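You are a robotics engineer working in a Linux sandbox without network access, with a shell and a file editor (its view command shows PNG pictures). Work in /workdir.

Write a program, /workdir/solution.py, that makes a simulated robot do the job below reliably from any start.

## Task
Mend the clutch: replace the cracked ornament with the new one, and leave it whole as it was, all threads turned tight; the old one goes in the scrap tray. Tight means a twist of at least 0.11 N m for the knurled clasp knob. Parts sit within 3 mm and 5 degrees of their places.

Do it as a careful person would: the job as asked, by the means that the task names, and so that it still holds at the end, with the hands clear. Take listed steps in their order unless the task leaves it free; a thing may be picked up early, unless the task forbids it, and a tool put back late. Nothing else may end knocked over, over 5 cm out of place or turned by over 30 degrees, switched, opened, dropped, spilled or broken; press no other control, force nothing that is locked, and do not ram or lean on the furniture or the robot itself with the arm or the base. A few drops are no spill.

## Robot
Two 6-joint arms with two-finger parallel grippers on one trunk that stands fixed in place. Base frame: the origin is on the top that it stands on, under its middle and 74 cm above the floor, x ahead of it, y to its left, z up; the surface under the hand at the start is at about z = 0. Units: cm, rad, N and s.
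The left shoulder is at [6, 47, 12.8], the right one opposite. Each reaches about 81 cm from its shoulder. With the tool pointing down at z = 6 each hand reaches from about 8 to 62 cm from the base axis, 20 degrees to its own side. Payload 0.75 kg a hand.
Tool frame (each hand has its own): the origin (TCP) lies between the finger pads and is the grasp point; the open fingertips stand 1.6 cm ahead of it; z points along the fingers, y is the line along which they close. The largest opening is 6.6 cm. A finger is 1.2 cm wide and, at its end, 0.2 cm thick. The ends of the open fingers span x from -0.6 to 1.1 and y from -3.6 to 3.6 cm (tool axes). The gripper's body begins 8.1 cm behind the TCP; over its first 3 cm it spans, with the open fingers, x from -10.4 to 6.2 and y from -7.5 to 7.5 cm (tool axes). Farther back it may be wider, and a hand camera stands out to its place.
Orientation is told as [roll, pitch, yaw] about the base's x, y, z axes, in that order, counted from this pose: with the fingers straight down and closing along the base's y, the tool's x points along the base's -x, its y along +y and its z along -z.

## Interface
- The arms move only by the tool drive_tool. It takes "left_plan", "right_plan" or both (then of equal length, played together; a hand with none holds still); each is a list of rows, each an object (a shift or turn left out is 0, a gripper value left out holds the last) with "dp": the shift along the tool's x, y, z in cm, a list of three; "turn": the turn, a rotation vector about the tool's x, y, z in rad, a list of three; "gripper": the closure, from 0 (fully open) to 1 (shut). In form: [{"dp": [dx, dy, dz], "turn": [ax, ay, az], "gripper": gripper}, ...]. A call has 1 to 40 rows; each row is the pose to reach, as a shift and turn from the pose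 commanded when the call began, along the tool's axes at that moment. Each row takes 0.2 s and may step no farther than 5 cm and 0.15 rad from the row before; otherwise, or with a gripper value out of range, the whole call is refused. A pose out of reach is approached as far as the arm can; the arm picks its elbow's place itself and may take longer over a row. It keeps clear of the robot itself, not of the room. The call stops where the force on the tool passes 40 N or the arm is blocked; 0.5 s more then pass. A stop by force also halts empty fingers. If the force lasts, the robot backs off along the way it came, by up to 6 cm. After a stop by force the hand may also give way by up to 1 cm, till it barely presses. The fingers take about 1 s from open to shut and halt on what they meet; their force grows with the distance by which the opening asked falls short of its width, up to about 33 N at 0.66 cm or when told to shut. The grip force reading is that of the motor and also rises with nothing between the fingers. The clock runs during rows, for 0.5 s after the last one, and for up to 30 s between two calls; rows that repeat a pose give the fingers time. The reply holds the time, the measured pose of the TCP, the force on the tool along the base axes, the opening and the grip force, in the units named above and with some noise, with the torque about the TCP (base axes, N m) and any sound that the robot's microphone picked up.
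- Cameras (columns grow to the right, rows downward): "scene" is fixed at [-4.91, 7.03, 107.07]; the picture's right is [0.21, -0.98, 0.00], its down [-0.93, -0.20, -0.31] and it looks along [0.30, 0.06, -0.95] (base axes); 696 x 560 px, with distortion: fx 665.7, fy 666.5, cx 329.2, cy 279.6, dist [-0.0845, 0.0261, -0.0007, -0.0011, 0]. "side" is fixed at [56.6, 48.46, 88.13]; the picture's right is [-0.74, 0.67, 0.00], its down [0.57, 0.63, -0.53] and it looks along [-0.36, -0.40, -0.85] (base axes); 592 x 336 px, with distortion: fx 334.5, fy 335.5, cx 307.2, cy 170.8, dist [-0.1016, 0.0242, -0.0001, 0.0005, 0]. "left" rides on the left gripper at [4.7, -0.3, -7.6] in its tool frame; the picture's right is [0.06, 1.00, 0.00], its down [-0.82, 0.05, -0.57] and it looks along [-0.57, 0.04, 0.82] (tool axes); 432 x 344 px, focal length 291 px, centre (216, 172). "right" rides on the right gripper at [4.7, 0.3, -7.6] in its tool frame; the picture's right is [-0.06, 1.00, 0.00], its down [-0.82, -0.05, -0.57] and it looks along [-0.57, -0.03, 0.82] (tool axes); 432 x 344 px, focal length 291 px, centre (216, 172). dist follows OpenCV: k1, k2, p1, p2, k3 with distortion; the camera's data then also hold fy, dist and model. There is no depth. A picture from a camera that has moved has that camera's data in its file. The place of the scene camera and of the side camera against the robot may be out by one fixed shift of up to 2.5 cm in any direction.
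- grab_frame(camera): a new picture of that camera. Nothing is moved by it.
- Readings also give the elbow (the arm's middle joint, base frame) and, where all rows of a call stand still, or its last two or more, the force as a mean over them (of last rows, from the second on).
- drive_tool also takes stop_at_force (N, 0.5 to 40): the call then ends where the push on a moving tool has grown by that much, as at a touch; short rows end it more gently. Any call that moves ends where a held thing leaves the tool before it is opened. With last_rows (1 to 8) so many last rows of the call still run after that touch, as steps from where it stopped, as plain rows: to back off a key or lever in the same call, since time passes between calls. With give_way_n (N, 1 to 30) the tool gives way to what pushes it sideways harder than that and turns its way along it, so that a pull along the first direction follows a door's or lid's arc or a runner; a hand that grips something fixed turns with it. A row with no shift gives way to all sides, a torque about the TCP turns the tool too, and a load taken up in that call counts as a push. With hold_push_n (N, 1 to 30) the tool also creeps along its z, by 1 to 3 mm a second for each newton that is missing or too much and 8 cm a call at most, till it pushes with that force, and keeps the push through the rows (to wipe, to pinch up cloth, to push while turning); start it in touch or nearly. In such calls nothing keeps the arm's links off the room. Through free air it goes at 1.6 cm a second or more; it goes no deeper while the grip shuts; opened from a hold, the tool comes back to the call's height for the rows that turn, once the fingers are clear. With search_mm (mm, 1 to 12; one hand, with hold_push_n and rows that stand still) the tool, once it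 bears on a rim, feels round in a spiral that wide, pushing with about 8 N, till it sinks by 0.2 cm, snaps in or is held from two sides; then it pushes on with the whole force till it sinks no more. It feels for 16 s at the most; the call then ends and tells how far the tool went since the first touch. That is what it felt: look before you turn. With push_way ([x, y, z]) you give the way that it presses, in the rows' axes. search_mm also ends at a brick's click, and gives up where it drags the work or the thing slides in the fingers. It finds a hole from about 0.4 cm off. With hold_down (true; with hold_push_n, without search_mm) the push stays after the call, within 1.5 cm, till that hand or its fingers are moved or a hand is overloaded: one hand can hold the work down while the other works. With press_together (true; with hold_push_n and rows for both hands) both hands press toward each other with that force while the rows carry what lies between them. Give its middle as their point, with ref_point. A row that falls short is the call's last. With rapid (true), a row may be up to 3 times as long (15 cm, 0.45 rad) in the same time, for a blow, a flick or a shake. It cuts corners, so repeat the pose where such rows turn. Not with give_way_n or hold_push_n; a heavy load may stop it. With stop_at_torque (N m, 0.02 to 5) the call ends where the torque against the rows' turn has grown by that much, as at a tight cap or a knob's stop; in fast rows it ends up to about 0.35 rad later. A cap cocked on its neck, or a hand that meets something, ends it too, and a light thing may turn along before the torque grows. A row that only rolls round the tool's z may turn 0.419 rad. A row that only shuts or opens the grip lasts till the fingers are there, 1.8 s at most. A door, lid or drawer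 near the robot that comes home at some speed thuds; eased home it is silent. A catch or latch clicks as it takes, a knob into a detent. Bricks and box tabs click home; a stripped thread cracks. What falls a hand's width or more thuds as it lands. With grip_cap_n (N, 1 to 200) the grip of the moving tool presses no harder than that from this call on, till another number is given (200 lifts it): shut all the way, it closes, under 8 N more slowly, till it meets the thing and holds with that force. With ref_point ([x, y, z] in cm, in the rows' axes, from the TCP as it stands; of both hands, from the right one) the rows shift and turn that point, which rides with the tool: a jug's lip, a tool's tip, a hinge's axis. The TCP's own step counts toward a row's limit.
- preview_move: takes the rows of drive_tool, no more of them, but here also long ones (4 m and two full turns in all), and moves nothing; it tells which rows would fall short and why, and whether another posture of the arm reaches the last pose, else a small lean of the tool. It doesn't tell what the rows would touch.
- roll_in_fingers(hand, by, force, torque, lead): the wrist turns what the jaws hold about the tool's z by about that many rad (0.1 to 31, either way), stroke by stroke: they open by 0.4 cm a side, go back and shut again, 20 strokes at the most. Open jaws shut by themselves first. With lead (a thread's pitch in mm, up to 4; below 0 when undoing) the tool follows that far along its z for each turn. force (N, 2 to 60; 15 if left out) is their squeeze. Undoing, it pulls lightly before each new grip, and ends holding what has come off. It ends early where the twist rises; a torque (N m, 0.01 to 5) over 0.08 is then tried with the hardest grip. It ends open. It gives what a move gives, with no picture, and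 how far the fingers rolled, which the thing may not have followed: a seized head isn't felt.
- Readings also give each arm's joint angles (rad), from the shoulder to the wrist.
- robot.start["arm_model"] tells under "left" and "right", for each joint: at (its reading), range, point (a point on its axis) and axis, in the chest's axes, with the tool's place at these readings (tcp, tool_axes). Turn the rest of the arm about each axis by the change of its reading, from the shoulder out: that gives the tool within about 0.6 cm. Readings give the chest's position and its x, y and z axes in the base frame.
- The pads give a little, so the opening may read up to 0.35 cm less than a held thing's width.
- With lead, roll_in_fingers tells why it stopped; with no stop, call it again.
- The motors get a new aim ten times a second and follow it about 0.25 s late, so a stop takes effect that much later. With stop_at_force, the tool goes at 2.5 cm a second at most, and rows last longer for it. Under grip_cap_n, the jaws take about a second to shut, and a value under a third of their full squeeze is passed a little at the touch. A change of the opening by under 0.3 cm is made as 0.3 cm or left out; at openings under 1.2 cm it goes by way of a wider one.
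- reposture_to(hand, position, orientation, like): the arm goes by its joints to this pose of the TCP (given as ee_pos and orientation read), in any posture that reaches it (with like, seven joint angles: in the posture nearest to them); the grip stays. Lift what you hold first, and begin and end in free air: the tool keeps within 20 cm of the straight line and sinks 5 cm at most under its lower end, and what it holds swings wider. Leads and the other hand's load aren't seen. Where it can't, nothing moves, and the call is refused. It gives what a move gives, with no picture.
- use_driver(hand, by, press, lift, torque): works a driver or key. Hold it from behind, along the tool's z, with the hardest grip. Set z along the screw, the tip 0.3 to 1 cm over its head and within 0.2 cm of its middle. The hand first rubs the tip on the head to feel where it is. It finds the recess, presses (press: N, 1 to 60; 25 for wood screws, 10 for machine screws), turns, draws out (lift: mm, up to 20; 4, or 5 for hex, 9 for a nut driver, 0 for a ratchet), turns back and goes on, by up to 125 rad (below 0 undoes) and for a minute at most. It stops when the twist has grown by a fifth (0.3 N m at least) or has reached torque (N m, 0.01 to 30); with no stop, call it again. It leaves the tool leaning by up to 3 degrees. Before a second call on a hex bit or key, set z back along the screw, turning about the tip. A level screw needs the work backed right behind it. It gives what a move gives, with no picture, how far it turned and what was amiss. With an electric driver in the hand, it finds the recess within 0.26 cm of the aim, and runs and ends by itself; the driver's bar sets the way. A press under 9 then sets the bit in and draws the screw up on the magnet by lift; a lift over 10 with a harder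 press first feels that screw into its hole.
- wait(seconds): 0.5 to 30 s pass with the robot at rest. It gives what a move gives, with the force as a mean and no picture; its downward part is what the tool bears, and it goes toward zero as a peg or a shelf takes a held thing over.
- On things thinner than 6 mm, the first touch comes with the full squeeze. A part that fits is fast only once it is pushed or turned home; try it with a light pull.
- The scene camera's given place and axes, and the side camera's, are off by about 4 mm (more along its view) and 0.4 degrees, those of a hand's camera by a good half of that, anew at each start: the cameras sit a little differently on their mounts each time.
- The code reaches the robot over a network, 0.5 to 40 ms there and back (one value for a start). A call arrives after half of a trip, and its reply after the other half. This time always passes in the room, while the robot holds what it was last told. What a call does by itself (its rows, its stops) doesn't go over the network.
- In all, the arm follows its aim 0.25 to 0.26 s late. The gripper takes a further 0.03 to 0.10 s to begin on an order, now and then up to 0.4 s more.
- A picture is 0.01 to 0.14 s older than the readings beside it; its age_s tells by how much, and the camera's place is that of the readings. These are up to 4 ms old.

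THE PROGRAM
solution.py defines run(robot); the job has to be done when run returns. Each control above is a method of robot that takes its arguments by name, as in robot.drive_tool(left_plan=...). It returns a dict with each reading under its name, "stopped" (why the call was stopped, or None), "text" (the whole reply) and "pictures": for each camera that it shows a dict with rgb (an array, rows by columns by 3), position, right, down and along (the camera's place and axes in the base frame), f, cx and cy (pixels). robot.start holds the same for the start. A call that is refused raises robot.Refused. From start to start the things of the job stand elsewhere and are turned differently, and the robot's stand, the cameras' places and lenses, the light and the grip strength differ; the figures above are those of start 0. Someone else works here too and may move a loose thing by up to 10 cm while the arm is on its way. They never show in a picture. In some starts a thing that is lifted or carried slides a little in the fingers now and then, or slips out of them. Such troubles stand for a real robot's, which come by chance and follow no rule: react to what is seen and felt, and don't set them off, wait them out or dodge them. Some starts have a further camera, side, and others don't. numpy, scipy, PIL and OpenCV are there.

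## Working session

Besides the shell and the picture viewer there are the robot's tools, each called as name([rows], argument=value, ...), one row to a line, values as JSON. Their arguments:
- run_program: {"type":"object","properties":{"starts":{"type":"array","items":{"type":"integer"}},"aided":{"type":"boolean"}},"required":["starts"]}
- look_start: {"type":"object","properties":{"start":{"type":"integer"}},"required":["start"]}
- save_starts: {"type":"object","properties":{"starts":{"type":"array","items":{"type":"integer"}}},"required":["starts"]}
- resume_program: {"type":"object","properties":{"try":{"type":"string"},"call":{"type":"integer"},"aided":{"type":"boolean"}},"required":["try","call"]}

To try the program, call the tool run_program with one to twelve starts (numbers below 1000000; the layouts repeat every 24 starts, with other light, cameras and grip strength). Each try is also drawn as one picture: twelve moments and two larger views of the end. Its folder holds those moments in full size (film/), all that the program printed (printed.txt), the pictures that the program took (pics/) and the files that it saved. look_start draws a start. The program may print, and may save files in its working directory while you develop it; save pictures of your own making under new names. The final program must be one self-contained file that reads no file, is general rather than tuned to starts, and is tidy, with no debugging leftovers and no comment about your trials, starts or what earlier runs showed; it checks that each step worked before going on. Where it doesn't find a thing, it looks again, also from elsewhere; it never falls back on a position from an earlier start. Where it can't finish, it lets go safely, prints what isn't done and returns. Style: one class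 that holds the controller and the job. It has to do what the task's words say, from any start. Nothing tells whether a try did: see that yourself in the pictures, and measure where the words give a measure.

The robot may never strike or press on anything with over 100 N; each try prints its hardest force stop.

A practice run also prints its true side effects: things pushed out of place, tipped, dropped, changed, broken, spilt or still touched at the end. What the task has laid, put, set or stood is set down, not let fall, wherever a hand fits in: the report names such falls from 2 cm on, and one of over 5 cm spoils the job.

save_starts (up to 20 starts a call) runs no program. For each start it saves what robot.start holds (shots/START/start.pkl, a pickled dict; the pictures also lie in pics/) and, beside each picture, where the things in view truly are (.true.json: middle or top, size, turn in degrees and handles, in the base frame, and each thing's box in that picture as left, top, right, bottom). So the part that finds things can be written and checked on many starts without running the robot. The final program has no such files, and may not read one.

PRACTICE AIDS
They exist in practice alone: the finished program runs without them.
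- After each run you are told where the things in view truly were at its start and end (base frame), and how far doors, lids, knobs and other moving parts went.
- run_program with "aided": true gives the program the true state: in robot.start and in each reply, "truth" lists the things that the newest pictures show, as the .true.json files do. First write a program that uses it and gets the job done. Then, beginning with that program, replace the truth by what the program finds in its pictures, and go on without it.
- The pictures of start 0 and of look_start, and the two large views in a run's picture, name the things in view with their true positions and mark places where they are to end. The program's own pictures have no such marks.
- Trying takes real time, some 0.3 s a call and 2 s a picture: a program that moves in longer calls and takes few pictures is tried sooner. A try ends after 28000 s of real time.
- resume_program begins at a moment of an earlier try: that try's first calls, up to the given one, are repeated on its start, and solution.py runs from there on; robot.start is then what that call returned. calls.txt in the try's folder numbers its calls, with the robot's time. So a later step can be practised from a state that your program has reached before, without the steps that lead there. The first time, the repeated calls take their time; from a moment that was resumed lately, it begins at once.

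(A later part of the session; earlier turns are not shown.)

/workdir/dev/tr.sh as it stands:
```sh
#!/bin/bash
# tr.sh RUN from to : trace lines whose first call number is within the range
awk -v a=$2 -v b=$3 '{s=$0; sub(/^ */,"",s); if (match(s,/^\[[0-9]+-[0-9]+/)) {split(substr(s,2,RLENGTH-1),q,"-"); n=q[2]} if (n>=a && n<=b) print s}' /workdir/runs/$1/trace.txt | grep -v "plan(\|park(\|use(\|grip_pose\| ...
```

run_program(starts=[108,109,110,111,112,113,114,115,116,117,118,119], aided=true)

```text
start 108: the program ran to its end; ended at 452 s after 363 calls; force stops 0; side effects: none; picture: runs/042_start108/film.png
truly, at the start (base frame, cm): ornament middle [15.7, -19.0, 1.0], turned 71.0 degrees; knurled clasp knob middle [29.0, 0.0, 15.1], turned -90.0 degrees; cracked ornament middle [29.0, 0.0, 13.1], turned -90.0 degrees; scrap tray top [21.6, 22.2, 0.4], turned -93.0 degrees; box clutch middle [29.0, 0.0, 8.0], turned -90.0 degrees; scrap tray middle [21.6, 22.2, 1.3], turned -93.0 degrees; leaflet middle [66.4, -2.2, 13.3], turned -92.0 degrees
truly, at the end (base frame, cm): ornament middle [29.0, 0.0, 13.1], turned -4.0 degrees; knurled clasp knob middle [29.0, 0.0, 15.1], turned 58.0 degrees; cracked ornament middle [22.5, 21.5, 1.4], turned -141.0 degrees; scrap tray top [21.6, 22.2, 0.4], turned -93.0 degrees; scrap tray middle [21.6, 22.2, 1.3], turned -93.0 degrees
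      [336-355 t441] tighten(right) -> 0.23
The clutch is mended.
real 396 cpu 24 sim 452.3

start 109: the program ran to its end; ended at 447 s after 376 calls; force stops 0; side effects: none; picture: runs/042_start109/film.png
truly, at the start (base frame, cm): ornament middle [6.4, -16.5, 1.0], turned -71.0 degrees; knurled clasp knob middle [24.0, -10.0, 15.1], turned -90.0 degrees; cracked ornament middle [24.0, -10.0, 13.1], turned -90.0 degrees; scrap tray top [39.6, 17.4, 0.4], turned -72.0 degrees; box clutch middle [24.0, -10.0, 8.0], turned -90.0 degrees; scrap tray middle [39.6, 17.4, 1.3], turned -72.0 degrees; thread spool middle [72.0, 46.0, 2.8], turned -90.0 degrees; leaflet middle [62.3, -1.1, 13.3], turned -92.0 degrees; ribbon reel middle [70.8, 35.0, 1.3], turned -40.0 degrees
truly, at the end (base frame, cm): ornament middle [24.0, -10.0, 13.1], turned -147.0 degrees; knurled clasp knob middle [24.0, -10.1, 15.1], turned -15.0 degrees; cracked ornament middle [39.9, 16.3, 1.4], turned -89.0 degrees; scrap tray top [39.2, 17.7, 0.4], turned -73.0 degrees; box clutch middle [24.0, -10.1, 8.0], turned -91.0 degrees; scrap tray middle [39.2, 17.7, 1.3], turned -73.0 degrees; repair ticket middle [60.4, -43.0, 3.1], turned -90.0 degrees
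      [353-369 t438] tighten(right) -> 0.24
The clutch is mended.
real 396 cpu 25 sim 447.2

start 110: the program ran to its end; ended at 1197 s after 1075 calls; force stops 0; side effects: none; picture: runs/042_start110/film.png
truly, at the start (base frame, cm): ornament middle [17.5, -3.0, 1.0], turned -149.0 degrees; knurled clasp knob middle [29.0, 0.0, 15.1], turned -90.0 degrees; cracked ornament middle [29.0, 0.0, 13.1], turned -90.0 degrees; scrap tray top [22.8, 34.3, 0.4], turned -97.0 degrees; box clutch middle [29.0, 0.0, 8.0], turned -90.0 degrees; scrap tray middle [22.8, 34.3, 1.3], turned -97.0 degrees; leaflet middle [64.4, 3.3, 13.3], turned -83.0 degrees
truly, at the end (base frame, cm): ornament middle [29.0, -0.1, 13.1], turned 59.0 degrees; knurled clasp knob middle [29.0, -0.1, 15.1], turned 118.0 degrees; cracked ornament middle [23.2, 33.7, 1.4], turned -140.0 degrees; scrap tray top [22.8, 34.3, 0.4], turned -97.0 degrees; scrap tray middle [22.8, 34.3, 1.3], turned -97.0 degrees
      !! 263 drive_tool stopped in row 6 (right hand): the held thing left the tool; the commanded pose is now the measured one [('heard', 'thud')]
Could not screw the knob on tight: the knob slipped out of the fingers.
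Could not screw the knob on tight: no arm can take the knob there.
      [1050-1067 t1186] tighten(right) -> 0.24
The clutch is mended.
real 899 cpu 87 sim 1197.0

start 111: the program ran to its end; ended at 530 s after 415 calls; force stops 0; side effects: none; picture: runs/042_start111/film.png
truly, at the start (base frame, cm): ornament middle [24.2, 23.3, 1.0], turned 167.0 degrees; knurled clasp knob middle [11.0, 10.0, 15.1], turned 90.0 degrees; cracked ornament middle [11.0, 10.0, 13.1], turned 90.0 degrees; scrap tray top [18.4, -19.5, 0.4], turned 57.0 degrees; scrap tray middle [18.4, -19.5, 1.3], turned 57.0 degrees
truly, at the end (base frame, cm): ornament middle [11.0, 10.1, 13.1], turned -151.0 degrees; knurled clasp knob middle [11.0, 10.1, 15.1], turned -77.0 degrees; cracked ornament middle [18.6, -18.4, 1.4], turned 29.0 degrees; scrap tray top [18.3, -19.7, 0.4], turned 56.0 degrees; scrap tray middle [18.3, -19.7, 1.3], turned 56.0 degrees; box clutch middle [11.0, 10.1, 8.0], turned 89.0 degrees
      !! 84 drive_tool stopped in row 7 (left hand): the held thing left the tool; the commanded pose is now the measured one []
Could not take the knob off: the knob slipped out of the fingers.
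Could not put the cracked ornament in the tray: the cracked ornament slipped out of the fingers.
      !! 176 drive_tool stopped in row 6 (right hand): the held thing left the tool; the commanded pose is now the measured one [('heard', 'thud')]
Could not put the cracked ornament in the tray: the cracked ornament slipped out of the fingers.
      [390-408 t520] tighten(left) -> 0.24
The clutch is mended.
real 461 cpu 36 sim 530.4

start 112: the program ran to its end; ended at 462 s after 389 calls; force stops 0; side effects: none; picture: runs/042_start112/film.png
truly, at the start (base frame, cm): ornament middle [33.0, -17.1, 1.0], turned -160.0 degrees; knurled clasp knob middle [29.0, 0.0, 15.1], turned -90.0 degrees; cracked ornament middle [29.0, 0.0, 13.1], turned -90.0 degrees; scrap tray top [22.0, 22.8, 0.4], turned -79.0 degrees; box clutch middle [29.0, 0.0, 8.0], turned -90.0 degrees; scrap tray middle [22.0, 22.8, 1.3], turned -79.0 degrees; leaflet middle [58.2, 1.6, 13.3], turned -71.0 degrees
truly, at the end (base frame, cm): ornament middle [29.0, 0.0, 13.1], turned 119.0 degrees; knurled clasp knob middle [29.0, 0.0, 15.1], turned -85.0 degrees; cracked ornament middle [23.0, 22.6, 1.4], turned -116.0 degrees; scrap tray top [22.0, 22.8, 0.4], turned -79.0 degrees; scrap tray middle [22.0, 22.8, 1.3], turned -79.0 degrees
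      [367-381 t450] tighten(right) -> 0.28
The clutch is mended.
real 392 cpu 25 sim 461.6

start 113: the program ran to its end; ended at 708 s after 598 calls; force stops 0; side effects: none; picture: runs/042_start113/film.png
truly, at the start (base frame, cm): ornament middle [21.2, 8.9, 1.0], turned 57.0 degrees; knurled clasp knob middle [11.0, 10.0, 15.1], turned 90.0 degrees; cracked ornament middle [11.0, 10.0, 13.1], turned 90.0 degrees; scrap tray top [1.6, -13.6, 0.4], turned 89.0 degrees; box clutch middle [11.0, 10.0, 8.0], turned 90.0 degrees
truly, at the end (base frame, cm): ornament middle [11.0, 9.9, 13.1], turned 63.0 degrees; knurled clasp knob middle [11.0, 9.9, 15.1], turned -107.0 degrees; cracked ornament middle [1.3, -13.4, 1.4], turned -68.0 degrees; scrap tray top [1.6, -13.6, 0.4], turned 89.0 degrees; box clutch middle [11.0, 9.9, 8.0], turned 89.0 degrees
      !! 114 drive_tool stopped in row 5 (left hand): the held thing left the tool; the commanded pose is now the measured one []
Could not take the knob off: the knob slipped out of the fingers.
      !! 176 drive_tool stopped in row 13 (left hand): the held thing left the tool; the commanded pose is now the measured one []
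Could not take the knob off: the knob slipped out of the fingers.
      !! 211 drive_tool stopped in row 2 (left hand): the held thing left the tool; the commanded pose is now the measured one []
Could not take the knob off: the knob slipped out of the fingers.
      !! 268 drive_tool stopped in row 6 (left hand): the held thing left the tool; the commanded pose is now the measured one []
Could not take the knob off: the knob slipped out of the fingers.
      !! 462 drive_tool None [('left hand out of reach, approached as far as the arm can', "row 1 (row 1: the arm would meet the robot's body; short by 2.7 cm and 0.0 rad)")]
Could not screw the knob on tight: the left arm fell short.
      [576-591 t699] tighten(left) -> 0.28
The clutch is mended.
real 582 cpu 37 sim 708.4

start 114: the program ran to its end; ended at 468 s after 392 calls; force stops 0; side effects: none; picture: runs/042_start114/film.png
truly, at the start (base frame, cm): ornament middle [33.5, -11.4, 1.0], turned 124.0 degrees; knurled clasp knob middle [24.0, 0.0, 15.1], turned -90.0 degrees; cracked ornament middle [24.0, 0.0, 13.1], turned -90.0 degrees; scrap tray top [40.6, 17.2, 0.4], turned -60.0 degrees; box clutch middle [24.0, 0.0, 8.0], turned -90.0 degrees; scrap tray middle [40.6, 17.2, 1.3], turned -60.0 degrees; leaflet middle [62.2, 7.4, 13.3], turned -93.0 degrees
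truly, at the end (base frame, cm): ornament middle [24.1, 0.0, 13.1], turned 119.0 degrees; knurled clasp knob middle [24.0, 0.1, 15.1], turned -77.0 degrees; cracked ornament middle [41.6, 17.3, 1.4], turned -95.0 degrees; scrap tray top [40.6, 17.2, 0.4], turned -60.0 degrees; scrap tray middle [40.6, 17.2, 1.3], turned -60.0 degrees; repair ticket middle [60.4, -33.0, 3.1], turned -90.0 degrees
      [370-384 t456] tighten(right) -> 0.26
The clutch is mended.
real 391 cpu 25 sim 468.0

start 115: the program ran to its end; ended at 546 s after 463 calls; force stops 0; side effects: none; picture: runs/042_start115/film.png
truly, at the start (base frame, cm): ornament middle [18.3, -28.3, 1.0], turned -76.0 degrees; knurled clasp knob middle [29.0, 0.0, 15.1], turned -90.0 degrees; cracked ornament middle [29.0, 0.0, 13.1], turned -90.0 degrees; scrap tray top [36.8, 31.1, 0.4], turned -102.0 degrees; box clutch middle [29.0, 0.0, 8.0], turned -90.0 degrees; scrap tray middle [36.8, 31.1, 1.3], turned -102.0 degrees; leaflet middle [58.2, 6.6, 13.3], turned -81.0 degrees
truly, at the end (base frame, cm): ornament middle [28.9, 0.0, 13.1], turned -165.0 degrees; knurled clasp knob middle [29.0, -0.1, 15.1], turned 15.0 degrees; cracked ornament middle [37.5, 29.8, 1.4], turned -125.0 degrees; scrap tray top [36.8, 31.1, 0.4], turned -102.0 degrees; scrap tray middle [36.8, 31.1, 1.3], turned -102.0 degrees
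Could not screw the knob on tight: the fingers did not get hold of the knob.
      [436-455 t535] tighten(right) -> 0.27
The clutch is mended.
real 467 cpu 33 sim 545.6

start 116: the program ran to its end; ended at 455 s after 357 calls; force stops 0; side effects: none; picture: runs/042_start116/film.png
truly, at the start (base frame, cm): ornament middle [27.2, -21.2, 1.0], turned -13.0 degrees; knurled clasp knob middle [24.0, 5.0, 15.1], turned -90.0 degrees; cracked ornament middle [24.0, 5.0, 13.1], turned -90.0 degrees; scrap tray top [40.6, 32.2, 0.4], turned -59.0 degrees; box clutch middle [24.0, 5.0, 8.0], turned -90.0 degrees; scrap tray middle [40.6, 32.2, 1.3], turned -59.0 degrees; leaflet middle [64.1, 8.9, 13.3], turned -95.0 degrees
truly, at the end (base frame, cm): ornament middle [24.0, 5.0, 13.1], turned -61.0 degrees; knurled clasp knob middle [24.0, 5.0, 15.1], turned 44.0 degrees; cracked ornament middle [40.7, 31.4, 1.4], turned -99.0 degrees; scrap tray top [40.6, 32.2, 0.4], turned -59.0 degrees; scrap tray middle [40.6, 32.2, 1.3], turned -59.0 degrees; repair ticket middle [60.4, -28.0, 3.1], turned -90.0 degrees
      !! 93 drive_tool stopped in row 11 (left hand): the held thing left the tool; the commanded pose is now the measured one [('heard', 'thud')]
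Could not take the knob off: the knob slipped out of the fingers.
      [336-350 t445] tighten(left) -> 0.23
The clutch is mended.
real 398 cpu 28 sim 454.9

start 117: the program ran to its end; ended at 463 s after 364 calls; force stops 0; side effects: none; picture: runs/042_start117/film.png
truly, at the start (base frame, cm): ornament middle [22.1, -19.7, 1.0], turned -97.0 degrees; knurled clasp knob middle [29.0, 0.0, 15.1], turned -90.0 degrees; cracked ornament middle [29.0, 0.0, 13.1], turned -90.0 degrees; scrap tray top [39.4, 22.3, 0.4], turned -101.0 degrees; box clutch middle [29.0, 0.0, 8.0], turned -90.0 degrees; scrap tray middle [39.4, 22.3, 1.3], turned -101.0 degrees; leaflet middle [61.3, 6.3, 13.3], turned -79.0 degrees
truly, at the end (base frame, cm): ornament middle [29.0, 0.1, 13.1], turned -146.0 degrees; knurled clasp knob middle [28.9, 0.1, 15.1], turned 56.0 degrees; cracked ornament middle [39.8, 22.8, 1.4], turned -130.0 degrees; scrap tray top [39.4, 22.3, 0.4], turned -101.0 degrees; scrap tray middle [39.4, 22.3, 1.3], turned -101.0 degrees
      [341-356 t451] tighten(left) -> 0.22
The clutch is mended.
real 389 cpu 25 sim 463.0

start 118: the program ran to its end; ended at 471 s after 379 calls; force stops 0; side effects: none; picture: runs/042_start118/film.png
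truly, at the start (base frame, cm): ornament middle [35.2, -7.8, 1.0], turned 77.0 degrees; knurled clasp knob middle [24.0, -5.0, 15.1], turned -90.0 degrees; cracked ornament middle [24.0, -5.0, 13.1], turned -90.0 degrees; scrap tray top [30.8, 27.5, 0.4], turned -92.0 degrees; box clutch middle [24.0, -5.0, 8.0], turned -90.0 degrees; scrap tray middle [30.8, 27.5, 1.3], turned -92.0 degrees; leaflet middle [57.5, 5.8, 13.3], turned -78.0 degrees
truly, at the end (base frame, cm): ornament middle [24.0, -5.0, 13.1], turned 29.0 degrees; knurled clasp knob middle [24.0, -5.0, 15.1], turned -73.0 degrees; cracked ornament middle [31.4, 26.6, 1.4], turned -126.0 degrees; scrap tray top [30.8, 27.5, 0.4], turned -92.0 degrees; scrap tray middle [30.8, 27.5, 1.3], turned -92.0 degrees; repair ticket middle [60.4, -38.0, 3.1], turned -90.0 degrees; box clutch middle [24.0, -5.0, 8.0], turned -91.0 degrees
      [353-372 t461] tighten(right) -> 0.22
The clutch is mended.
real 406 cpu 25 sim 471.4

start 119: the program ran to its end; ended at 477 s after 403 calls; force stops 0; side effects: none; picture: runs/042_start119/film.png
truly, at the start (base frame, cm): ornament middle [40.5, -1.1, 1.0], turned -132.0 degrees; knurled clasp knob middle [29.0, 0.0, 15.1], turned -90.0 degrees; cracked ornament middle [29.0, 0.0, 13.1], turned -90.0 degrees; scrap tray top [31.4, 30.8, 0.4], turned -72.0 degrees; box clutch middle [29.0, 0.0, 8.0], turned -90.0 degrees; scrap tray middle [31.4, 30.8, 1.3], turned -72.0 degrees; leaflet middle [65.1, 11.2, 13.3], turned -100.0 degrees
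truly, at the end (base frame, cm): ornament middle [29.0, 0.1, 13.1], turned -176.0 degrees; knurled clasp knob middle [29.0, 0.0, 15.1], turned -82.0 degrees; cracked ornament middle [30.5, 30.4, 1.4], turned -112.0 degrees; scrap tray top [31.4, 30.8, 0.4], turned -72.0 degrees; scrap tray middle [31.4, 30.8, 1.3], turned -72.0 degrees
      [378-395 t466] tighten(right) -> 0.24
The clutch is mended.
real 404 cpu 26 sim 477.3
```

```bash
cd /workdir; dev/tr.sh 042_start110 255 1000 200 | grep "spot(\|righting_grip\|Could\|grasp(\|free_spot\|find(\|) -> False TRUE" | grep -v "undone [0-3]" | cut -c1-190 | head -70
```

```text
[260-260 t310] grasp(right,knob,T[ 35.89 -14.13   1.47]z[0. 0.]) TRUE [36.2, -14.5, 1.0] tilt 0 undone 42.1 tw -0.00 open 2.35 F [-0.2, 0.5, 2.0] M [0.07, -0.04, 0.0]
[263-262 t311] free_spot(right,knob,-0.00,7) -> [17.23  6.48  1.35]
Could not screw the knob on tight: the knob slipped out of the fingers.
[273-275 t335] find(knob)
[277-283 t348] spot(right,knob) -> True hits 70 share 0.88 rest [42.39 -3.53  1.44] axis [-0.67 -0.74 -0.02] TRUE [42.8, -3.8, 1.2] tilt 90
[284-283 t348] righting_grip(right,knob) -> [T[42.63 -3.27  2.5 ]z[13.5 15. ],-0.78]
[310-310 t371] grasp(right,knob,T[42.3  -3.67  1.4 ]z[-35.5 -44.8]) TRUE [42.9, -3.9, 1.2] tilt 90 undone 42.1 tw 0.09 open 2.38 F [2.0, 3.4, 2.5] M [-0.15, 0.03, 0.07]
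[312-311 t372] free_spot(right,knob,-0.78,12) -> [ 38.23 -18.72   1.35]
[316-326 t388] slide(right,[0.79 0.08 0.69],T[ 38.23 -18.72   1.35]z[0. 0.],-1.50,0.40,0.40) -> False TRUE [38.4, -19.2, 1.2] tilt 25
[330-337 t405] spot(right,knob) -> True hits 80 share 1.00 rest [ 38.65 -18.68   1.08] axis [-0.  0.  1.] TRUE [38.9, -19.0, 1.0] tilt 0
[354-354 t419] grasp(right,knob,T[ 38.41 -18.86   1.73]z[0. 0.]) TRUE [38.8, -18.9, 1.0] tilt 1 undone 42.1 tw 0.01 open 2.38 F [-1.1, 0.0, 3.6] M [0.07, -0.02, 0.01]
[357-356 t420] free_spot(right,knob,0.00,7) -> [ 36.13 -14.52   1.35]
[361-370 t434] slide(right,[0.01 0.01 0.87],T[ 36.13 -14.52   1.35]z[0. 0.],-1.50,0.40,0.40) -> False TRUE [36.5, -14.8, 1.0] tilt 0
[374-381 t451] spot(right,knob) -> True hits 69 share 0.86 rest [ 36.29 -14.52   1.09] axis [-0. -0.  1.] TRUE [36.6, -14.8, 1.0] tilt 0
[400-400 t468] grasp(right,knob,T[ 36.16 -14.59   1.48]z[0. 0.]) TRUE [36.6, -14.8, 1.0] tilt 0 undone 42.1 tw 0.06 open 2.38 F [0.5, 0.0, 4.0] M [0.07, 0.05, 0.06]
[403-402 t470] free_spot(right,knob,0.01,7) -> [ 36.13 -14.52   1.35]
[404-418 t482] slide(right,[0.09 0.01 0.77],T[ 36.13 -14.52   1.35]z[0. 0.],-1.50,0.40,0.40) -> False TRUE [36.3, -14.6, 1.0] tilt 0
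[422-429 t499] spot(right,knob) -> True hits 66 share 0.82 rest [ 36.08 -14.35   1.57] axis [ 0. -0.  1.] TRUE [36.3, -14.6, 1.0] tilt 0
[440-440 t508] grasp(right,knob,T[ 36.06 -14.46   1.49]z[0. 0.]) TRUE [36.5, -14.6, 1.0] tilt 0 undone 42.1 tw 0.07 open 2.38 F [0.3, 0.4, 2.7] M [-0.04, 0.05, 0.07]
[443-442 t510] free_spot(right,knob,0.00,7) -> [ 36.13 -14.52   1.35]
[444-457 t521] slide(right,[0.07 0.01 1.  ],T[ 36.13 -14.52   1.35]z[0. 0.],-1.50,0.40,0.40) -> False TRUE [36.4, -14.7, 1.0] tilt 0
[461-468 t538] spot(right,knob) -> True hits 80 share 1.00 rest [ 36.23 -14.43   1.09] axis [-0.  0.  1.] TRUE [36.4, -14.7, 1.0] tilt 0
[481-481 t552] grasp(right,knob,T[ 36.12 -14.52   1.48]z[0. 0.]) TRUE [36.4, -14.7, 1.0] tilt 0 undone 42.1 tw -0.06 open 2.38 F [-0.5, -0.2, 4.6] M [-0.05, -0.09, -0.06]
[484-483 t554] free_spot(right,knob,0.01,7) -> [ 36.13 -14.52   1.35]
[485-499 t566] slide(right,[-0.07  0.01  0.91],T[ 36.13 -14.52   1.35]z[0. 0.],-1.50,0.40,0.40) -> False TRUE [36.4, -14.6, 1.0] tilt 0
[503-510 t583] spot(right,knob) -> True hits 76 share 0.95 rest [ 36.19 -14.36   1.08] axis [-0. -0.  1.] TRUE [36.4, -14.6, 1.0] tilt 0
[532-532 t603] grasp(right,knob,T[ 36.07 -14.48   1.56]z[0. 0.]) TRUE [36.3, -14.6, 1.0] tilt 0 undone 42.1 tw 0.01 open 2.38 F [-2.2, -1.7, 3.0] M [0.06, -0.11, 0.01]
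[535-534 t604] free_spot(right,knob,0.00,7) -> [ 36.13 -14.52   1.35]
[536-549 t616] slide(right,[0.12 0.01 0.68],T[ 36.13 -14.52   1.35]z[0. 0.],-1.50,0.40,0.40) -> False TRUE [36.4, -14.7, 1.0] tilt 0
[553-560 t633] spot(right,knob) -> True hits 70 share 0.88 rest [ 36.19 -14.48   1.53] axis [0. 0. 1.] TRUE [36.5, -14.7, 1.0] tilt 0
[579-579 t648] grasp(right,knob,T[ 36.06 -14.6    1.47]z[0. 0.]) TRUE [36.4, -14.7, 1.0] tilt 0 undone 42.1 tw 0.00 open 2.38 F [1.7, 2.2, 4.8] M [-0.11, 0.08, 0.0]
[582-581 t649] free_spot(right,knob,0.00,7) -> [ 36.13 -14.52   1.35]
[583-597 t661] slide(right,[0.17 0.01 0.91],T[ 36.13 -14.52   1.35]z[0. 0.],-1.50,0.40,0.40) -> False TRUE [36.4, -14.7, 1.0] tilt 0
[601-608 t679] spot(right,knob) -> True hits 80 share 1.00 rest [ 36.08 -14.52   1.07] axis [-0.  0.  1.] TRUE [36.4, -14.7, 1.0] tilt 0
[627-627 t698] grasp(right,knob,T[ 36.14 -14.6    1.48]z[0. 0.]) TRUE [36.2, -14.7, 1.0] tilt 0 undone 42.1 tw 0.00 open 2.38 F [-1.5, -0.2, 1.9] M [0.11, -0.02, 0.0]
[630-629 t700] free_spot(right,knob,-0.01,7) -> [ 36.13 -14.52   1.35]
[631-645 t712] slide(right,[-0.01  0.01  0.69],T[ 36.13 -14.52   1.35]z[0. 0.],-1.50,0.40,0.40) -> False TRUE [36.5, -14.7, 1.0] tilt 0
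[649-656 t728] spot(right,knob) -> True hits 76 share 0.95 rest [ 36.3  -14.41   1.1 ] axis [-0.  0.  1.] TRUE [36.5, -14.6, 1.0] tilt 0
[682-682 t751] grasp(right,knob,T[ 36.18 -14.57   1.6 ]z[0. 0.]) TRUE [36.7, -14.7, 1.0] tilt 0 undone 42.1 tw -0.07 open 2.38 F [-2.5, -2.1, 2.4] M [0.03, -0.11, -0.07]
[685-684 t753] free_spot(right,knob,0.01,7) -> [ 36.13 -14.52   1.35]
[686-699 t764] slide(right,[-0.05  0.01  1.21],T[ 36.13 -14.52   1.35]z[0. 0.],-1.50,0.40,0.40) -> False TRUE [36.5, -14.7, 1.0] tilt 1
[703-710 t781] spot(right,knob) -> True hits 64 share 0.80 rest [ 36.18 -14.53   1.55] axis [0. 0. 1.] TRUE [36.5, -14.7, 1.0] tilt 0
[730-730 t796] grasp(right,knob,T[ 36.19 -14.63   1.59]z[0. 0.]) TRUE [36.5, -14.7, 1.0] tilt 0 undone 42.1 tw -0.02 open 2.38 F [-0.2, 0.1, 3.8] M [0.09, -0.06, -0.02]
[733-732 t798] free_spot(right,knob,0.00,7) -> [ 36.13 -14.52   1.35]
[734-748 t810] slide(right,[0.05 0.01 0.97],T[ 36.13 -14.52   1.35]z[0. 0.],-1.50,0.40,0.40) -> False TRUE [36.4, -14.6, 1.0] tilt 0
[752-759 t827] spot(right,knob) -> True hits 80 share 1.00 rest [ 36.22 -14.46   1.04] axis [-0.  0.  1.] TRUE [36.4, -14.6, 1.0] tilt 0
[782-782 t849] grasp(right,knob,T[ 36.07 -14.56   1.48]z[0. 0.]) TRUE [36.5, -14.6, 1.0] tilt 0 undone 42.1 tw -0.07 open 2.38 F [2.4, 1.7, 2.8] M [-0.05, 0.06, -0.07]
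[785-784 t850] free_spot(right,knob,0.01,7) -> [ 36.13 -14.52   1.35]
[786-799 t862] slide(right,[-0.01  0.01  0.71],T[ 36.13 -14.52   1.35]z[0. 0.],-1.50,0.40,0.40) -> False TRUE [36.4, -14.6, 1.0] tilt 0
[803-810 t879] spot(right,knob) -> True hits 77 share 0.96 rest [ 36.21 -14.33   0.97] axis [-0. -0.  1.] TRUE [36.4, -14.6, 1.0] tilt 0
[833-833 t898] grasp(right,knob,T[ 36.05 -14.28   1.48]z[0. 0.]) TRUE [36.4, -14.6, 1.0] tilt 0 undone 42.1 tw 0.06 open 2.31 F [-0.3, -0.5, 1.8] M [-0.03, 0.03, 0.06]
[836-835 t900] free_spot(right,knob,-0.00,7) -> [ 36.13 -14.52   1.35]
[840-849 t916] slide(right,[-0.06  0.02  0.93],T[ 36.13 -14.52   1.35]z[0. 0.],-1.50,0.40,0.40) -> False TRUE [36.6, -14.6, 1.0] tilt 0
[853-860 t933] spot(right,knob) -> True hits 69 share 0.86 rest [ 36.3  -14.44   1.54] axis [-0. -0.  1.] TRUE [36.6, -14.6, 1.0] tilt 0
[877-877 t946] grasp(right,knob,T[ 36.22 -14.56   1.53]z[0. 0.]) TRUE [36.6, -14.6, 1.0] tilt 0 undone 42.1 tw -0.02 open 2.31 F [-0.7, -1.1, 3.4] M [0.1, 0.03, -0.02]
[880-879 t948] free_spot(right,knob,-0.00,7) -> [ 36.13 -14.52   1.35]
[881-895 t960] slide(right,[-0.05  0.01  0.88],T[ 36.13 -14.52   1.35]z[0. 0.],-1.50,0.40,0.40) -> False TRUE [36.4, -14.6, 1.0] tilt 0
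[899-906 t978] spot(right,knob) -> True hits 79 share 0.99 rest [ 36.18 -14.41   1.04] axis [-0.  0.  1.] TRUE [36.4, -14.6, 1.0] tilt 0
[926-926 t997] grasp(right,knob,T[ 36.09 -14.57   1.44]z[0. 0.]) TRUE [36.4, -14.6, 1.0] tilt 0 undone 42.1 tw 0.04 open 2.31 F [0.3, -0.5, 3.7] M [0.1, 0.0, 0.04]
[929-928 t999] free_spot(right,knob,0.01,7) -> [ 36.13 -14.52   1.35]
[930-943 t1010] slide(right,[0.07 0.01 0.77],T[ 36.13 -14.52   1.35]z[0. 0.],-1.50,0.40,0.40) -> False TRUE [36.5, -14.7, 1.0] tilt 0
Could not screw the knob on tight: no arm can take the knob there.
[954-955 t1032] find(knob)
[957-963 t1043] spot(right,knob) -> True hits 76 share 0.95 rest [ 36.32 -14.37   1.09] axis [-0.  0.  1.] TRUE [36.5, -14.6, 1.0] tilt 0
[974-974 t1055] grasp(right,knob,T[ 36.2  -14.59   1.49]z[0. 0.]) TRUE [36.4, -14.6, 1.0] tilt 0 undone 42.1 tw -0.06 open 2.24 F [1.7, 1.8, 5.8] M [-0.09, -0.04, -0.06]
```

```bash
cd /workdir; dev/tr.sh 042_start113 60 300 230 | grep -v "centre(\|watch_clutch\|settle\|regrip\|stroke" | head -70
```

```text
[63-63 t95] grasp(left,knob,T[12.21 10.2  15.87]z[0.1 0.1]) rel [-0.05  0.06  3.4 ] tilt 0.2 TRUE [0.  0.  3.4] tilt 0 yaw 108.0 cl [11.0, 10.0, 8.0] 0 undone 31.7 tw 0.10 open 2.34 F [-0.1, -2.7, 2.2] M [0.09, -0.02, 0.1]
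[69-69 t106] grasp(left,knob,T[12.21 10.2  15.94]z[0.1 0.1]) rel [0.   0.01 3.47] tilt 0.0 TRUE [0.  0.  3.4] tilt 0 yaw 44.0 cl [11.1, 9.9, 8.0] 0 undone 36.9 tw 0.07 open 2.38 F [-1.2, 1.4, -0.4] M [-0.1, -0.03, 0.07]
[71-74 t112] slide(left,[ 0.21 -0.06  0.69],T[12.2  10.2  12.47]z[0.1 0.1],4.07,0.15) -> True rel [-0.06  0.03  4.03] tilt 1.6 TRUE [ 0.  -0.1  4.1] tilt 2 yaw -18.0 cl [11.0, 10.0, 8.0] 0
[76-75 t112] watch_held(left,..) -> True hits 47 share 0.90 held T[ 0.28 -0.    0.61]z[-0.8 -0.7] rel [-0.13 -0.01  4.11] tilt 1.6 TRUE [ 0.  -0.1  4.1] tilt 2 yaw -18.0 cl [11.0, 10.0, 8.0] 0
[76-77 t113] slide(left,[ 0.21 -0.06  0.69],T[12.2  10.2  12.47]z[0.1 0.1],4.60,0.15) -> True rel [-0.03 -0.14  4.59] tilt 1.2 TRUE [ 0.  -0.1  4.6] tilt 2 yaw -18.0 cl [11.0, 10.0, 8.0] 0
[79-78 t113] watch_held(left,..) -> True hits 49 share 0.94 held T[ 0.27 -0.    0.61]z[-0.8 -0.7] rel [-0.03 -0.13  4.58] tilt 1.2 TRUE [ 0.  -0.1  4.6] tilt 2 yaw -18.0 cl [11.0, 10.0, 8.0] 0
[79-84 t118] slide(left,[ 0.21 -0.06  0.69],T[12.2  10.2  12.47]z[0.1 0.1],3.37,0.20) -> True rel [0.08 0.03 3.43] tilt 1.3 TRUE [0.1 0.  3.5] tilt 1 yaw -17.0 cl [11.0, 10.0, 8.0] 1
[71-85 t118] lift_off(left) -> False
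[88-90 t124] slide(left,[0.10,0,0.85],T[12.33 10.29 16.06]z[2.4 0.4],0,0.20) -> True
[91-91 t125] grasp(left,knob,T[12.33 10.29 16.06]z[2.4 0.4]) rel [ 0.07 -0.03  3.5 ] tilt 0.3 TRUE [0.  0.  3.5] tilt 0 yaw -18.0 cl [11.0, 10.1, 8.0] 0 undone 42.0 tw 0.09 open 2.34 F [-1.4, 2.5, 0.3] M [-0.04, -0.06, 0.09]
[93-96 t131] slide(left,[ 0.09 -0.06  0.9 ],T[12.19 10.26 12.57]z[2.4 0.4],4.22,0.15) -> True rel [0.27 0.07 4.25] tilt 3.0 TRUE [0.3 0.1 4.2] tilt 1 yaw -80.0 cl [11.0, 10.1, 8.0] 0
[98-97 t131] watch_held(left,..) -> True hits 49 share 0.94 held T[-0.07 -0.01  0.99]z[ 0.4 -2.4] rel [0.29 0.24 4.16] tilt 3.0 TRUE [0.3 0.1 4.2] tilt 1 yaw -80.0 cl [11.0, 10.1, 8.0] 0
[98-99 t133] slide(left,[ 0.09 -0.06  0.9 ],T[12.19 10.26 12.57]z[2.4 0.4],4.60,0.15) -> True rel [0.24 0.06 4.5 ] tilt 2.9 TRUE [0.3 0.  4.5] tilt 1 yaw -81.0 cl [11.0, 10.1, 8.0] 0
[101-100 t133] watch_held(left,..) -> True hits 49 share 0.94 held T[-0.07 -0.01  0.99]z[ 0.4 -2.5] rel [0.24 0.06 4.5 ] tilt 2.8 TRUE [0.3 0.  4.5] tilt 1 yaw -81.0 cl [11.0, 10.1, 8.0] 0
[101-106 t137] slide(left,[ 0.09 -0.06  0.9 ],T[12.19 10.26 12.57]z[2.4 0.4],3.52,0.20) -> True rel [0.06 0.01 3.51] tilt 2.2 TRUE [0.1 0.  3.5] tilt 1 yaw -83.0 cl [11.0, 10.1, 8.0] 1
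[93-107 t137] lift_off(left) -> False
[113-113 t145] grasp(left,knob,T[12.4  10.35 16.14]z[3.  0.6]) rel [ 0.14 -0.06  3.49] tilt 0.3 TRUE [0.1 0.  3.5] tilt 1 yaw -84.0 cl [11.0, 10.1, 8.0] 1 undone 47.2 tw -0.07 open 2.34 F [0.4, -5.2, 0.7] M [0.08, 0.0, -0.07]
!! 114 drive_tool stopped in row 5 (left hand): the held thing left the tool; the commanded pose is now the measured one []
[15-115 t149] take_knob_off(False) -> RAISED
Could not take the knob off: the knob slipped out of the fingers.
[116-119 t156] let_go()
[120-121 t160] height_on_stud(left,knob) -> 0.13 hits 104 share 0.95
[128-131 t169] slide(left,[0.10,0,0.85],T[12.47 10.27 16.  ]z[0.1 0.2],0) -> True
[122-131 t169] reach_stud(left,knob,0,0.50)
[134-136 t173] slide(left,[0.10,0,0.85],T[12.47 10.27 16.  ]z[0.1 0.2],0,0.20) -> True
[137-137 t174] grasp(left,knob,T[12.47 10.27 16.  ]z[0.1 0.2]) rel [ 0.06 -0.04  3.62] tilt 0.2 TRUE [0.  0.  3.5] tilt 0 yaw -84.0 cl [11.1, 10.0, 8.0] 0 undone 47.2 tw -0.08 open 2.42 F [-0.1, 2.7, 0.9] M [-0.12, 0.05, -0.08]
[138-141 t177] slide(left,[ 0.05 -0.07  0.8 ],T[12.46 10.25 12.5 ]z[0.1 0.2],4.22,0.15) -> True rel [0.08 0.03 4.27] tilt 0.4 TRUE [0.  0.  3.4] tilt 0 yaw -84.0 cl [11.0, 10.1, 8.7] 0
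[143-142 t177] watch_held(left,..) -> True hits 47 share 0.87 held T[0.2  0.02 0.93]z[-0.1  0.8] rel [-0.08  0.1   4.15] tilt 0.4 TRUE [0.  0.  3.4] tilt 0 yaw -84.0 cl [11.0, 10.1, 8.7] 0
[143-151 t183] slide(left,[ 0.05 -0.07  0.8 ],T[12.46 10.25 12.5 ]z[0.1 0.2],3.52,0.20) -> False rel [-0.11  0.01  2.87] tilt 0.7 TRUE [0.  0.  3.5] tilt 0 yaw -85.0 cl [11.0, 10.1, 8.0] 0
[138-152 t183] lift_off(left) -> False
[157-157 t190] grasp(left,knob,T[12.35 10.31 16.01]z[-0.4  0.1]) rel [-0.06  0.    3.5 ] tilt 0.1 TRUE [0.  0.  3.5] tilt 0 yaw -85.0 cl [11.0, 10.0, 8.0] 0 undone 47.2 tw 0.03 open 2.34 F [1.1, -0.2, 0.2] M [0.02, 0.08, 0.03]
[159-163 t196] slide(left,[ 0.1  -0.08  0.85],T[12.37 10.3  12.51]z[-0.4  0.1],4.16,0.15) -> True rel [-0.04 -0.01  4.14] tilt 1.0 TRUE [0.1 0.  4.1] tilt 1 yaw -147.0 cl [10.9, 10.1, 8.0] 0
[165-164 t196] watch_held(left,..) -> True hits 47 share 0.94 held T[0.07 0.   0.88]z[-0.7 -0.1] rel [-0.1   0.04  4.11] tilt 1.1 TRUE [0.1 0.  4.1] tilt 1 yaw -147.0 cl [10.9, 10.1, 8.0] 0
[165-169 t200] slide(left,[ 0.1  -0.08  0.85],T[12.37 10.3  12.51]z[-0.4  0.1],3.46,0.20) -> True rel [-0.12  0.13  3.49] tilt 1.0 TRUE [0.  0.  3.6] tilt 2 yaw -146.0 cl [11.0, 10.1, 8.0] 0
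[159-170 t200] lift_off(left) -> False
[175-175 t207] grasp(left,knob,T[12.36 10.37 15.99]z[1.5 0.4]) rel [-0.06 -0.    3.5 ] tilt 0.0 TRUE [0.1 0.  3.5] tilt 0 yaw -148.0 cl [11.0, 10.1, 8.0] 0 undone 52.4 tw 0.08 open 2.38 F [-0.8, 2.1, 0.5] M [-0.06, -0.02, 0.08]
!! 176 drive_tool stopped in row 13 (left hand): the held thing left the tool; the commanded pose is now the measured one []
[120-177 t213] take_knob_off(True) -> RAISED
Could not take the knob off: the knob slipped out of the fingers.
[178-182 t223] let_go()
[183-185 t227] height_on_stud(left,knob) -> 0.25 hits 130 share 0.94
[193-196 t237] slide(left,[0.10,0,0.85],T[12.29 10.21 15.94]z[0.  0.1],0) -> True
[186-196 t237] reach_stud(left,knob,0,0.50)
[199-199 t239] grasp(left,knob,T[12.29 10.21 15.94]z[0.  0.1]) rel [ 0.16 -0.05  3.5 ] tilt 0.5 TRUE [0.  0.  3.5] tilt 0 yaw -88.0 cl [11.0, 9.9, 8.0] 0 undone 52.4 tw -0.04 open 2.4 F [0.7, -2.0, 5.3] M [0.13, 0.1, -0.04]
[200-205 t244] slide(left,[ 0.19 -0.03  0.71],T[12.29 10.21 12.44]z[0.  0.1],4.10,0.15) -> True rel [-0.08 -0.03  4.06] tilt 0.5 TRUE [-0.1 -0.2  4. ] tilt 0 yaw -92.0 cl [10.9, 10.1, 8.0] 0
[207-206 t244] watch_held(left,..) -> True hits 44 share 0.83 held T[0.34 0.01 0.71]z[0.3 0.2] rel [-0.23 -0.01  4.06] tilt 0.4 TRUE [-0.1 -0.2  4. ] tilt 0 yaw -92.0 cl [10.9, 10.1, 8.0] 0
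[207-209 t246] slide(left,[ 0.19 -0.03  0.71],T[12.29 10.21 12.44]z[0.  0.1],4.60,0.15) -> True rel [-0.08 -0.09  4.6 ] tilt 0.6 TRUE [-0.1 -0.1  4.6] tilt 1 yaw -92.0 cl [10.9, 10.1, 8.0] 0
[211-210 t246] watch_held(left,..) -> True hits 43 share 0.81 held T[0.34 0.   0.71]z[0.4 0.2] rel [-0.08 -0.09  4.6 ] tilt 0.6 TRUE [-0.1 -0.1  4.6] tilt 1 yaw -92.0 cl [10.9, 10.1, 8.0] 0
[200-210 t246] lift_off(left) -> True
[211-210 t246] free_spot(left,knob,-0.01,7) -> [-0.06 14.92  1.47]
!! 211 drive_tool stopped in row 2 (left hand): the held thing left the tool; the commanded pose is now the measured one []
[211-212 t250] hover(left,[-0.06 14.92  1.47],-0.01) -> RAISED
[211-212 t250] set_aside(left) -> RAISED
[183-212 t250] take_knob_off(True) -> RAISED
Could not take the knob off: the knob slipped out of the fingers.
[213-217 t258] let_go()
[221-222 t262] first_sight(left,..) -> True hits 122 share 0.96 clutch T[13.17  9.56 12.74]z[ 0. -0.]
[218-226 t271] calibrate(left) dq [-0.54 -0.13 -0.11 -1.14 -2.05 -1.83] floor 0.47
[227-228 t274] height_on_stud(left,knob) -> 0.31 hits 132 share 0.94
[235-239 t284] slide(left,[0.10,0,0.85],T[12.28 10.18 16.02]z[0.1 0.2],0) -> True
[229-239 t284] reach_stud(left,knob,0,0.50)
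[242-242 t287] grasp(left,knob,T[12.28 10.18 16.02]z[0.1 0.2]) rel [0.03 0.09 3.43] tilt 0.4 TRUE [0.  0.  3.5] tilt 0 yaw -98.0 cl [10.9, 10.0, 8.0] 0 undone 52.4 tw 0.04 open 2.34 F [0.7, 4.8, 0.4] M [-0.28, 0.07, 0.04]
[243-248 t291] slide(left,[0.14 0.02 0.74],T[12.27 10.17 12.52]z[0.1 0.2],4.03,0.15) -> True rel [ 0.01 -0.02  4.04] tilt 0.7 TRUE [0.  0.  3.5] tilt 0 yaw -99.0 cl [10.9, 9.9, 8.6] 0
[250-249 t291] watch_held(left,..) -> True hits 43 share 0.86 held T[0.29 0.02 0.68]z[-0.   0.1] rel [-0.13 -0.04  4.1 ] tilt 0.6 TRUE [0.  0.  3.5] tilt 0 yaw -99.0 cl [10.9, 9.9, 8.6] 0
[250-257 t297] slide(left,[0.14 0.02 0.74],T[12.27 10.17 12.52]z[0.1 0.2],3.33,0.20) -> False rel [-0.02  0.08  2.89] tilt 0.4 TRUE [0.  0.  3.5] tilt 0 yaw -101.0 cl [10.9, 9.9, 8.0] 0
[243-258 t297] lift_off(left) -> False
[261-264 t304] slide(left,[0.10,0,0.85],T[12.16 10.14 16.02]z[-0.5  0.2],0,0.20) -> True
[267-267 t307] grasp(left,knob,T[12.16 10.14 16.02]z[-0.5  0.2]) rel [-0.04  0.05  3.5 ] tilt 0.2 TRUE [0.  0.  3.5] tilt 0 yaw -101.0 cl [10.9, 10.0, 8.0] 0 undone 52.4 tw 0.11 open 2.4 F [-1.4, 1.8, 0.3] M [-0.07, -0.02, 0.11]
!! 268 drive_tool stopped in row 6 (left hand): the held thing left the tool; the commanded pose is now the measured one []
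[218-269 t311] take_knob_off(True) -> RAISED
```

```bash
cd /workdir; grep -n "plan(\|put_knob_on\|height_on_stud\|calibrate(" runs/042_start110/trace.txt | cut -c1-200 | sed 's/  */ /g' | head -24;  grep -n "plan(\|height_on" runs/042_start110/trace.txt | cut -c1-200 | sed 's/  */ /g' | tail -9; grep "watch_clutch" runs/042_start110/trace.txt | sed 's/  */ /g' | cut -c1-150 | sed -n '1,400p' | awk '{print $1,$3,$9,$10,$11,$12,$13,$14,$15}' | tail -32
```

```text
20: [6-14 t19] calibrate(right) -> None dq [-0. -0.48 0.54 -0.76 -1.01 -0.49] floor 0.35
25: [16-15 t20] plan(knob,[[29.09 -0.11 15.45]],[right],[0]) -> {arm=right lean=0 yaws=[-0.09]}
82: [100-99 t127] plan(knob,[[ 36.13 -14.52 1.35]],[right],[0.02]) -> {arm=right lean=0.02 yaws=[1.42]}
93: [117-116 t147] plan(cracked ornament,[[28.98 -0.11 13.51],[22.93 33.48 1.4 ]],[left,right]) -> {arm=left lean=0 yaws=[0.08,-0.67]}
105: [119-127 t167] calibrate(left) -> None dq [-0.01 -0.15 -0.05 1.83 0.53 0.17] floor 0.23
107: [129-128 t168] plan(cracked ornament,[[28.38 -0.57 13.33]],[left],[0]) -> {arm=left lean=0 yaws=[0.07]}
124: [156-155 t190] plan(cracked ornament,[[22.93 33.48 1.63]],[left],[0]) -> {arm=left lean=0 yaws=[-0.67]}
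139: [180-179 t220] plan(new ornament,[[17.99 -2.97 1. ],[28.25 -0.61 13.47]],[left,right],[0,0.15,0.30,0.45,0.60,-0.30,-0.50]) -> {arm=right lean=0 yaws=[2.50,-0.08]}
147: [188-187 t234] plan(new ornament,[[17.58 -3.21 1.51]],[right],[0]) -> {arm=right lean=0 yaws=[2.51]}
148: [188-187 t234] plan(new ornament,[[17.58 -3.21 1.51]],[right],[0]) -> {arm=right lean=0 yaws=[2.51]}
184: [238-239 t282] height_on_stud(right,new ornament) -> 0.07 hits 18 share 0.63
189: [242-241 t287] plan(knob,[[ 36.1 -14.51 1.44],[28.64 0.08 15.47]],[left],[0]) -> None
190: [242-241 t287] plan(knob,[[ 36.1 -14.51 1.44]],[left,right]) -> {arm=right lean=0 yaws=[1.42]}
198: [250-249 t299] plan(knob,[[ 36. -14.16 1.2 ]],[right],[0]) -> {arm=right lean=0 yaws=[-0.67]}
199: [250-249 t299] plan(knob,[[ 36. -14.16 1.2 ]],[right],[0]) -> {arm=right lean=0 yaws=[-0.67]}
212: [263-262 t311] plan(knob,[[17.23 6.48 1.35]],[right],[-0.00]) -> {arm=right lean=-0.00 yaws=[0.76]}
219: [240-264 t316] put_knob_on(False) -> RAISED
233: [269-272 t331] height_on_stud(left,knob) -> None hits 171 share 0.98
239: [276-275 t335] plan(knob,[[43.15 -3.83 1. ],[28.28 -0.51 15.42]],[left],[0]) -> None
240: [276-275 t335] plan(knob,[[43.15 -3.83 1. ]],[left,right]) -> {arm=right lean=0 yaws=[0.86]}
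248: [284-283 t348] plan(knob,[[42.39 -3.53 1.44]],[right],[0]) -> {arm=right lean=0 yaws=[0.87]}
259: [312-311 t372] plan(knob,[[ 38.23 -18.72 1.35]],[right],[-0.78]) -> {arm=right lean=-0.78 yaws=[0.12]}
268: [329-328 t391] plan(knob,[[ 38.19 -18.7 1.65],[28.28 -0.51 15.42]],[left],[0]) -> None
269: [329-328 t391] plan(knob,[[ 38.19 -18.7 1.65]],[left,right]) -> {arm=right lean=0 yaws=[0.72]}
641: [898-897 t963] plan(knob,[[ 36.14 -14.44 1.37]],[left,right]) -> {arm=right lean=0 yaws=[1.42]}
649: [907-906 t978] plan(knob,[[ 36.18 -14.41 1.04]],[right],[0]) -> {arm=right lean=0 yaws=[1.42]}
650: [907-906 t978] plan(knob,[[ 36.18 -14.41 1.04]],[right],[0]) -> {arm=right lean=0 yaws=[1.42]}
663: [929-928 t999] plan(knob,[[ 36.13 -14.52 1.35]],[right],[0.01]) -> {arm=right lean=0.01 yaws=[1.42]}
686: [950-953 t1028] height_on_stud(right,knob) -> None hits 105 share 0.92
691: [956-955 t1032] plan(knob,[[ 36.78 -14.62 1. ],[28.5 0.19 15.49]],[right],[0]) -> {arm=right lean=0 yaws=[1.41,-0.07]}
699: [964-963 t1043] plan(knob,[[ 36.32 -14.37 1.09]],[right],[0]) -> {arm=right lean=0 yaws=[1.42]}
700: [964-963 t1043] plan(knob,[[ 36.32 -14.37 1.09]],[right],[0]) -> {arm=right lean=0 yaws=[1.42]}
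781: [1070-1071 t1191] height_on_stud(right,knob) -> 0.07 hits 117 share 0.97
[12-12 watch_clutch(right) 0.95 clutch T[29.01 0.11 12.35]z[0. 0.1] sd
[14-14 watch_clutch(right) 0.89 clutch T[29.08 -0.12 12.45]z[0.2 0.1] sd
[18-18 watch_clutch(right) 0.98 clutch T[29.06 -0.04 12.39]z[0.5 0.1] sd
[27-27 watch_clutch(right) 0.97 clutch T[28.96 -0.03 12.51]z[0.7 0. ]
[96-95 watch_clutch(right,..,True) 0.77 clutch T[29.02 -0.14 12.48]z[-0.2 -0. ]
[100-99 watch_clutch(right,..,True) 0.79 clutch T[28.99 -0.12 12.51]z[-0.4 0.1] sd
[125-125 watch_clutch(left) 0.92 clutch T[28.64 -0.62 12.34]z[-0.1 0.1] sd
[127-127 watch_clutch(left) 0.90 clutch T[28.38 -0.57 12.33]z[-0. 0.] sd
[132-132 watch_clutch(left) 0.96 clutch T[28.28 -0.61 12.15]z[0.3 0.1] sd
[134-134 watch_clutch(left) 0.95 clutch T[28.2 -0.61 12.27]z[0.4 0.2] sd
[147-146 watch_clutch(left,..,True) 0.94 clutch T[28.24 -0.5 12.45]z[0.1 0.4] sd
[156-155 watch_clutch(left,..,True) 0.97 clutch T[28.25 -0.62 12.47]z[-0.2 0.2] sd
[207-206 watch_clutch(right,..,True) 0.98 clutch T[28.95 -0.11 12.29]z[0.3 0.4] sd
[211-210 watch_clutch(right,..,False) 0.91 clutch T[28.69 0.05 12.43]z[0.2 0.4] sd
[219-218 watch_clutch(right,..,False) 0.96 clutch T[28.6 0.06 12.44]z[0.3 0.4] sd
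[224-223 watch_clutch(right,..,True) 0.94 clutch T[28.62 0.02 12.43]z[0.5 0.2] sd
[240-239 watch_clutch(right,..,True) 0.99 clutch T[28.62 0.08 12.47]z[0.4 0.1] sd
[271-270 watch_clutch(left,..,True) 0.99 clutch T[28.33 -0.56 12.31]z[0.1 0.2] sd
[273-272 watch_clutch(left,..,True) 0.98 clutch T[28.27 -0.53 12.42]z[0.2 0.3] sd
[952-951 watch_clutch(right,..,True) 0.99 clutch T[28.66 0.11 12.45]z[0.4 0.1] sd
[954-953 watch_clutch(right,..,True) 0.92 clutch T[28.55 0.19 12.49]z[-0.9 0. ]
[981-980 watch_clutch(right,..,True) 0.98 clutch T[28.55 0.21 12.32]z[0.3 0.1] sd
[984-983 watch_clutch(right,..,False) 0.95 clutch T[27.87 0.48 12.64]z[0.3 0.1] sd
[990-989 watch_clutch(right,..,False) 0.96 clutch T[27.83 0.45 12.65]z[0.4 0.1] sd
[999-998 watch_clutch(right,..,True) 0.95 clutch T[27.81 0.42 12.73]z[0.9 0.1] sd
[1007-1006 watch_clutch(right,..,True) 0.88 clutch T[27.82 0.38 13.14]z[ 0.4 -0.5]
[1014-1014 watch_clutch(right) 0.96 clutch T[27.84 0.43 12.64]z[ 0.1 -0.1]
[1072-1071 watch_clutch(right,..,True) 0.97 clutch T[27.83 0.28 12.51]z[0.5 0.3] sd
```

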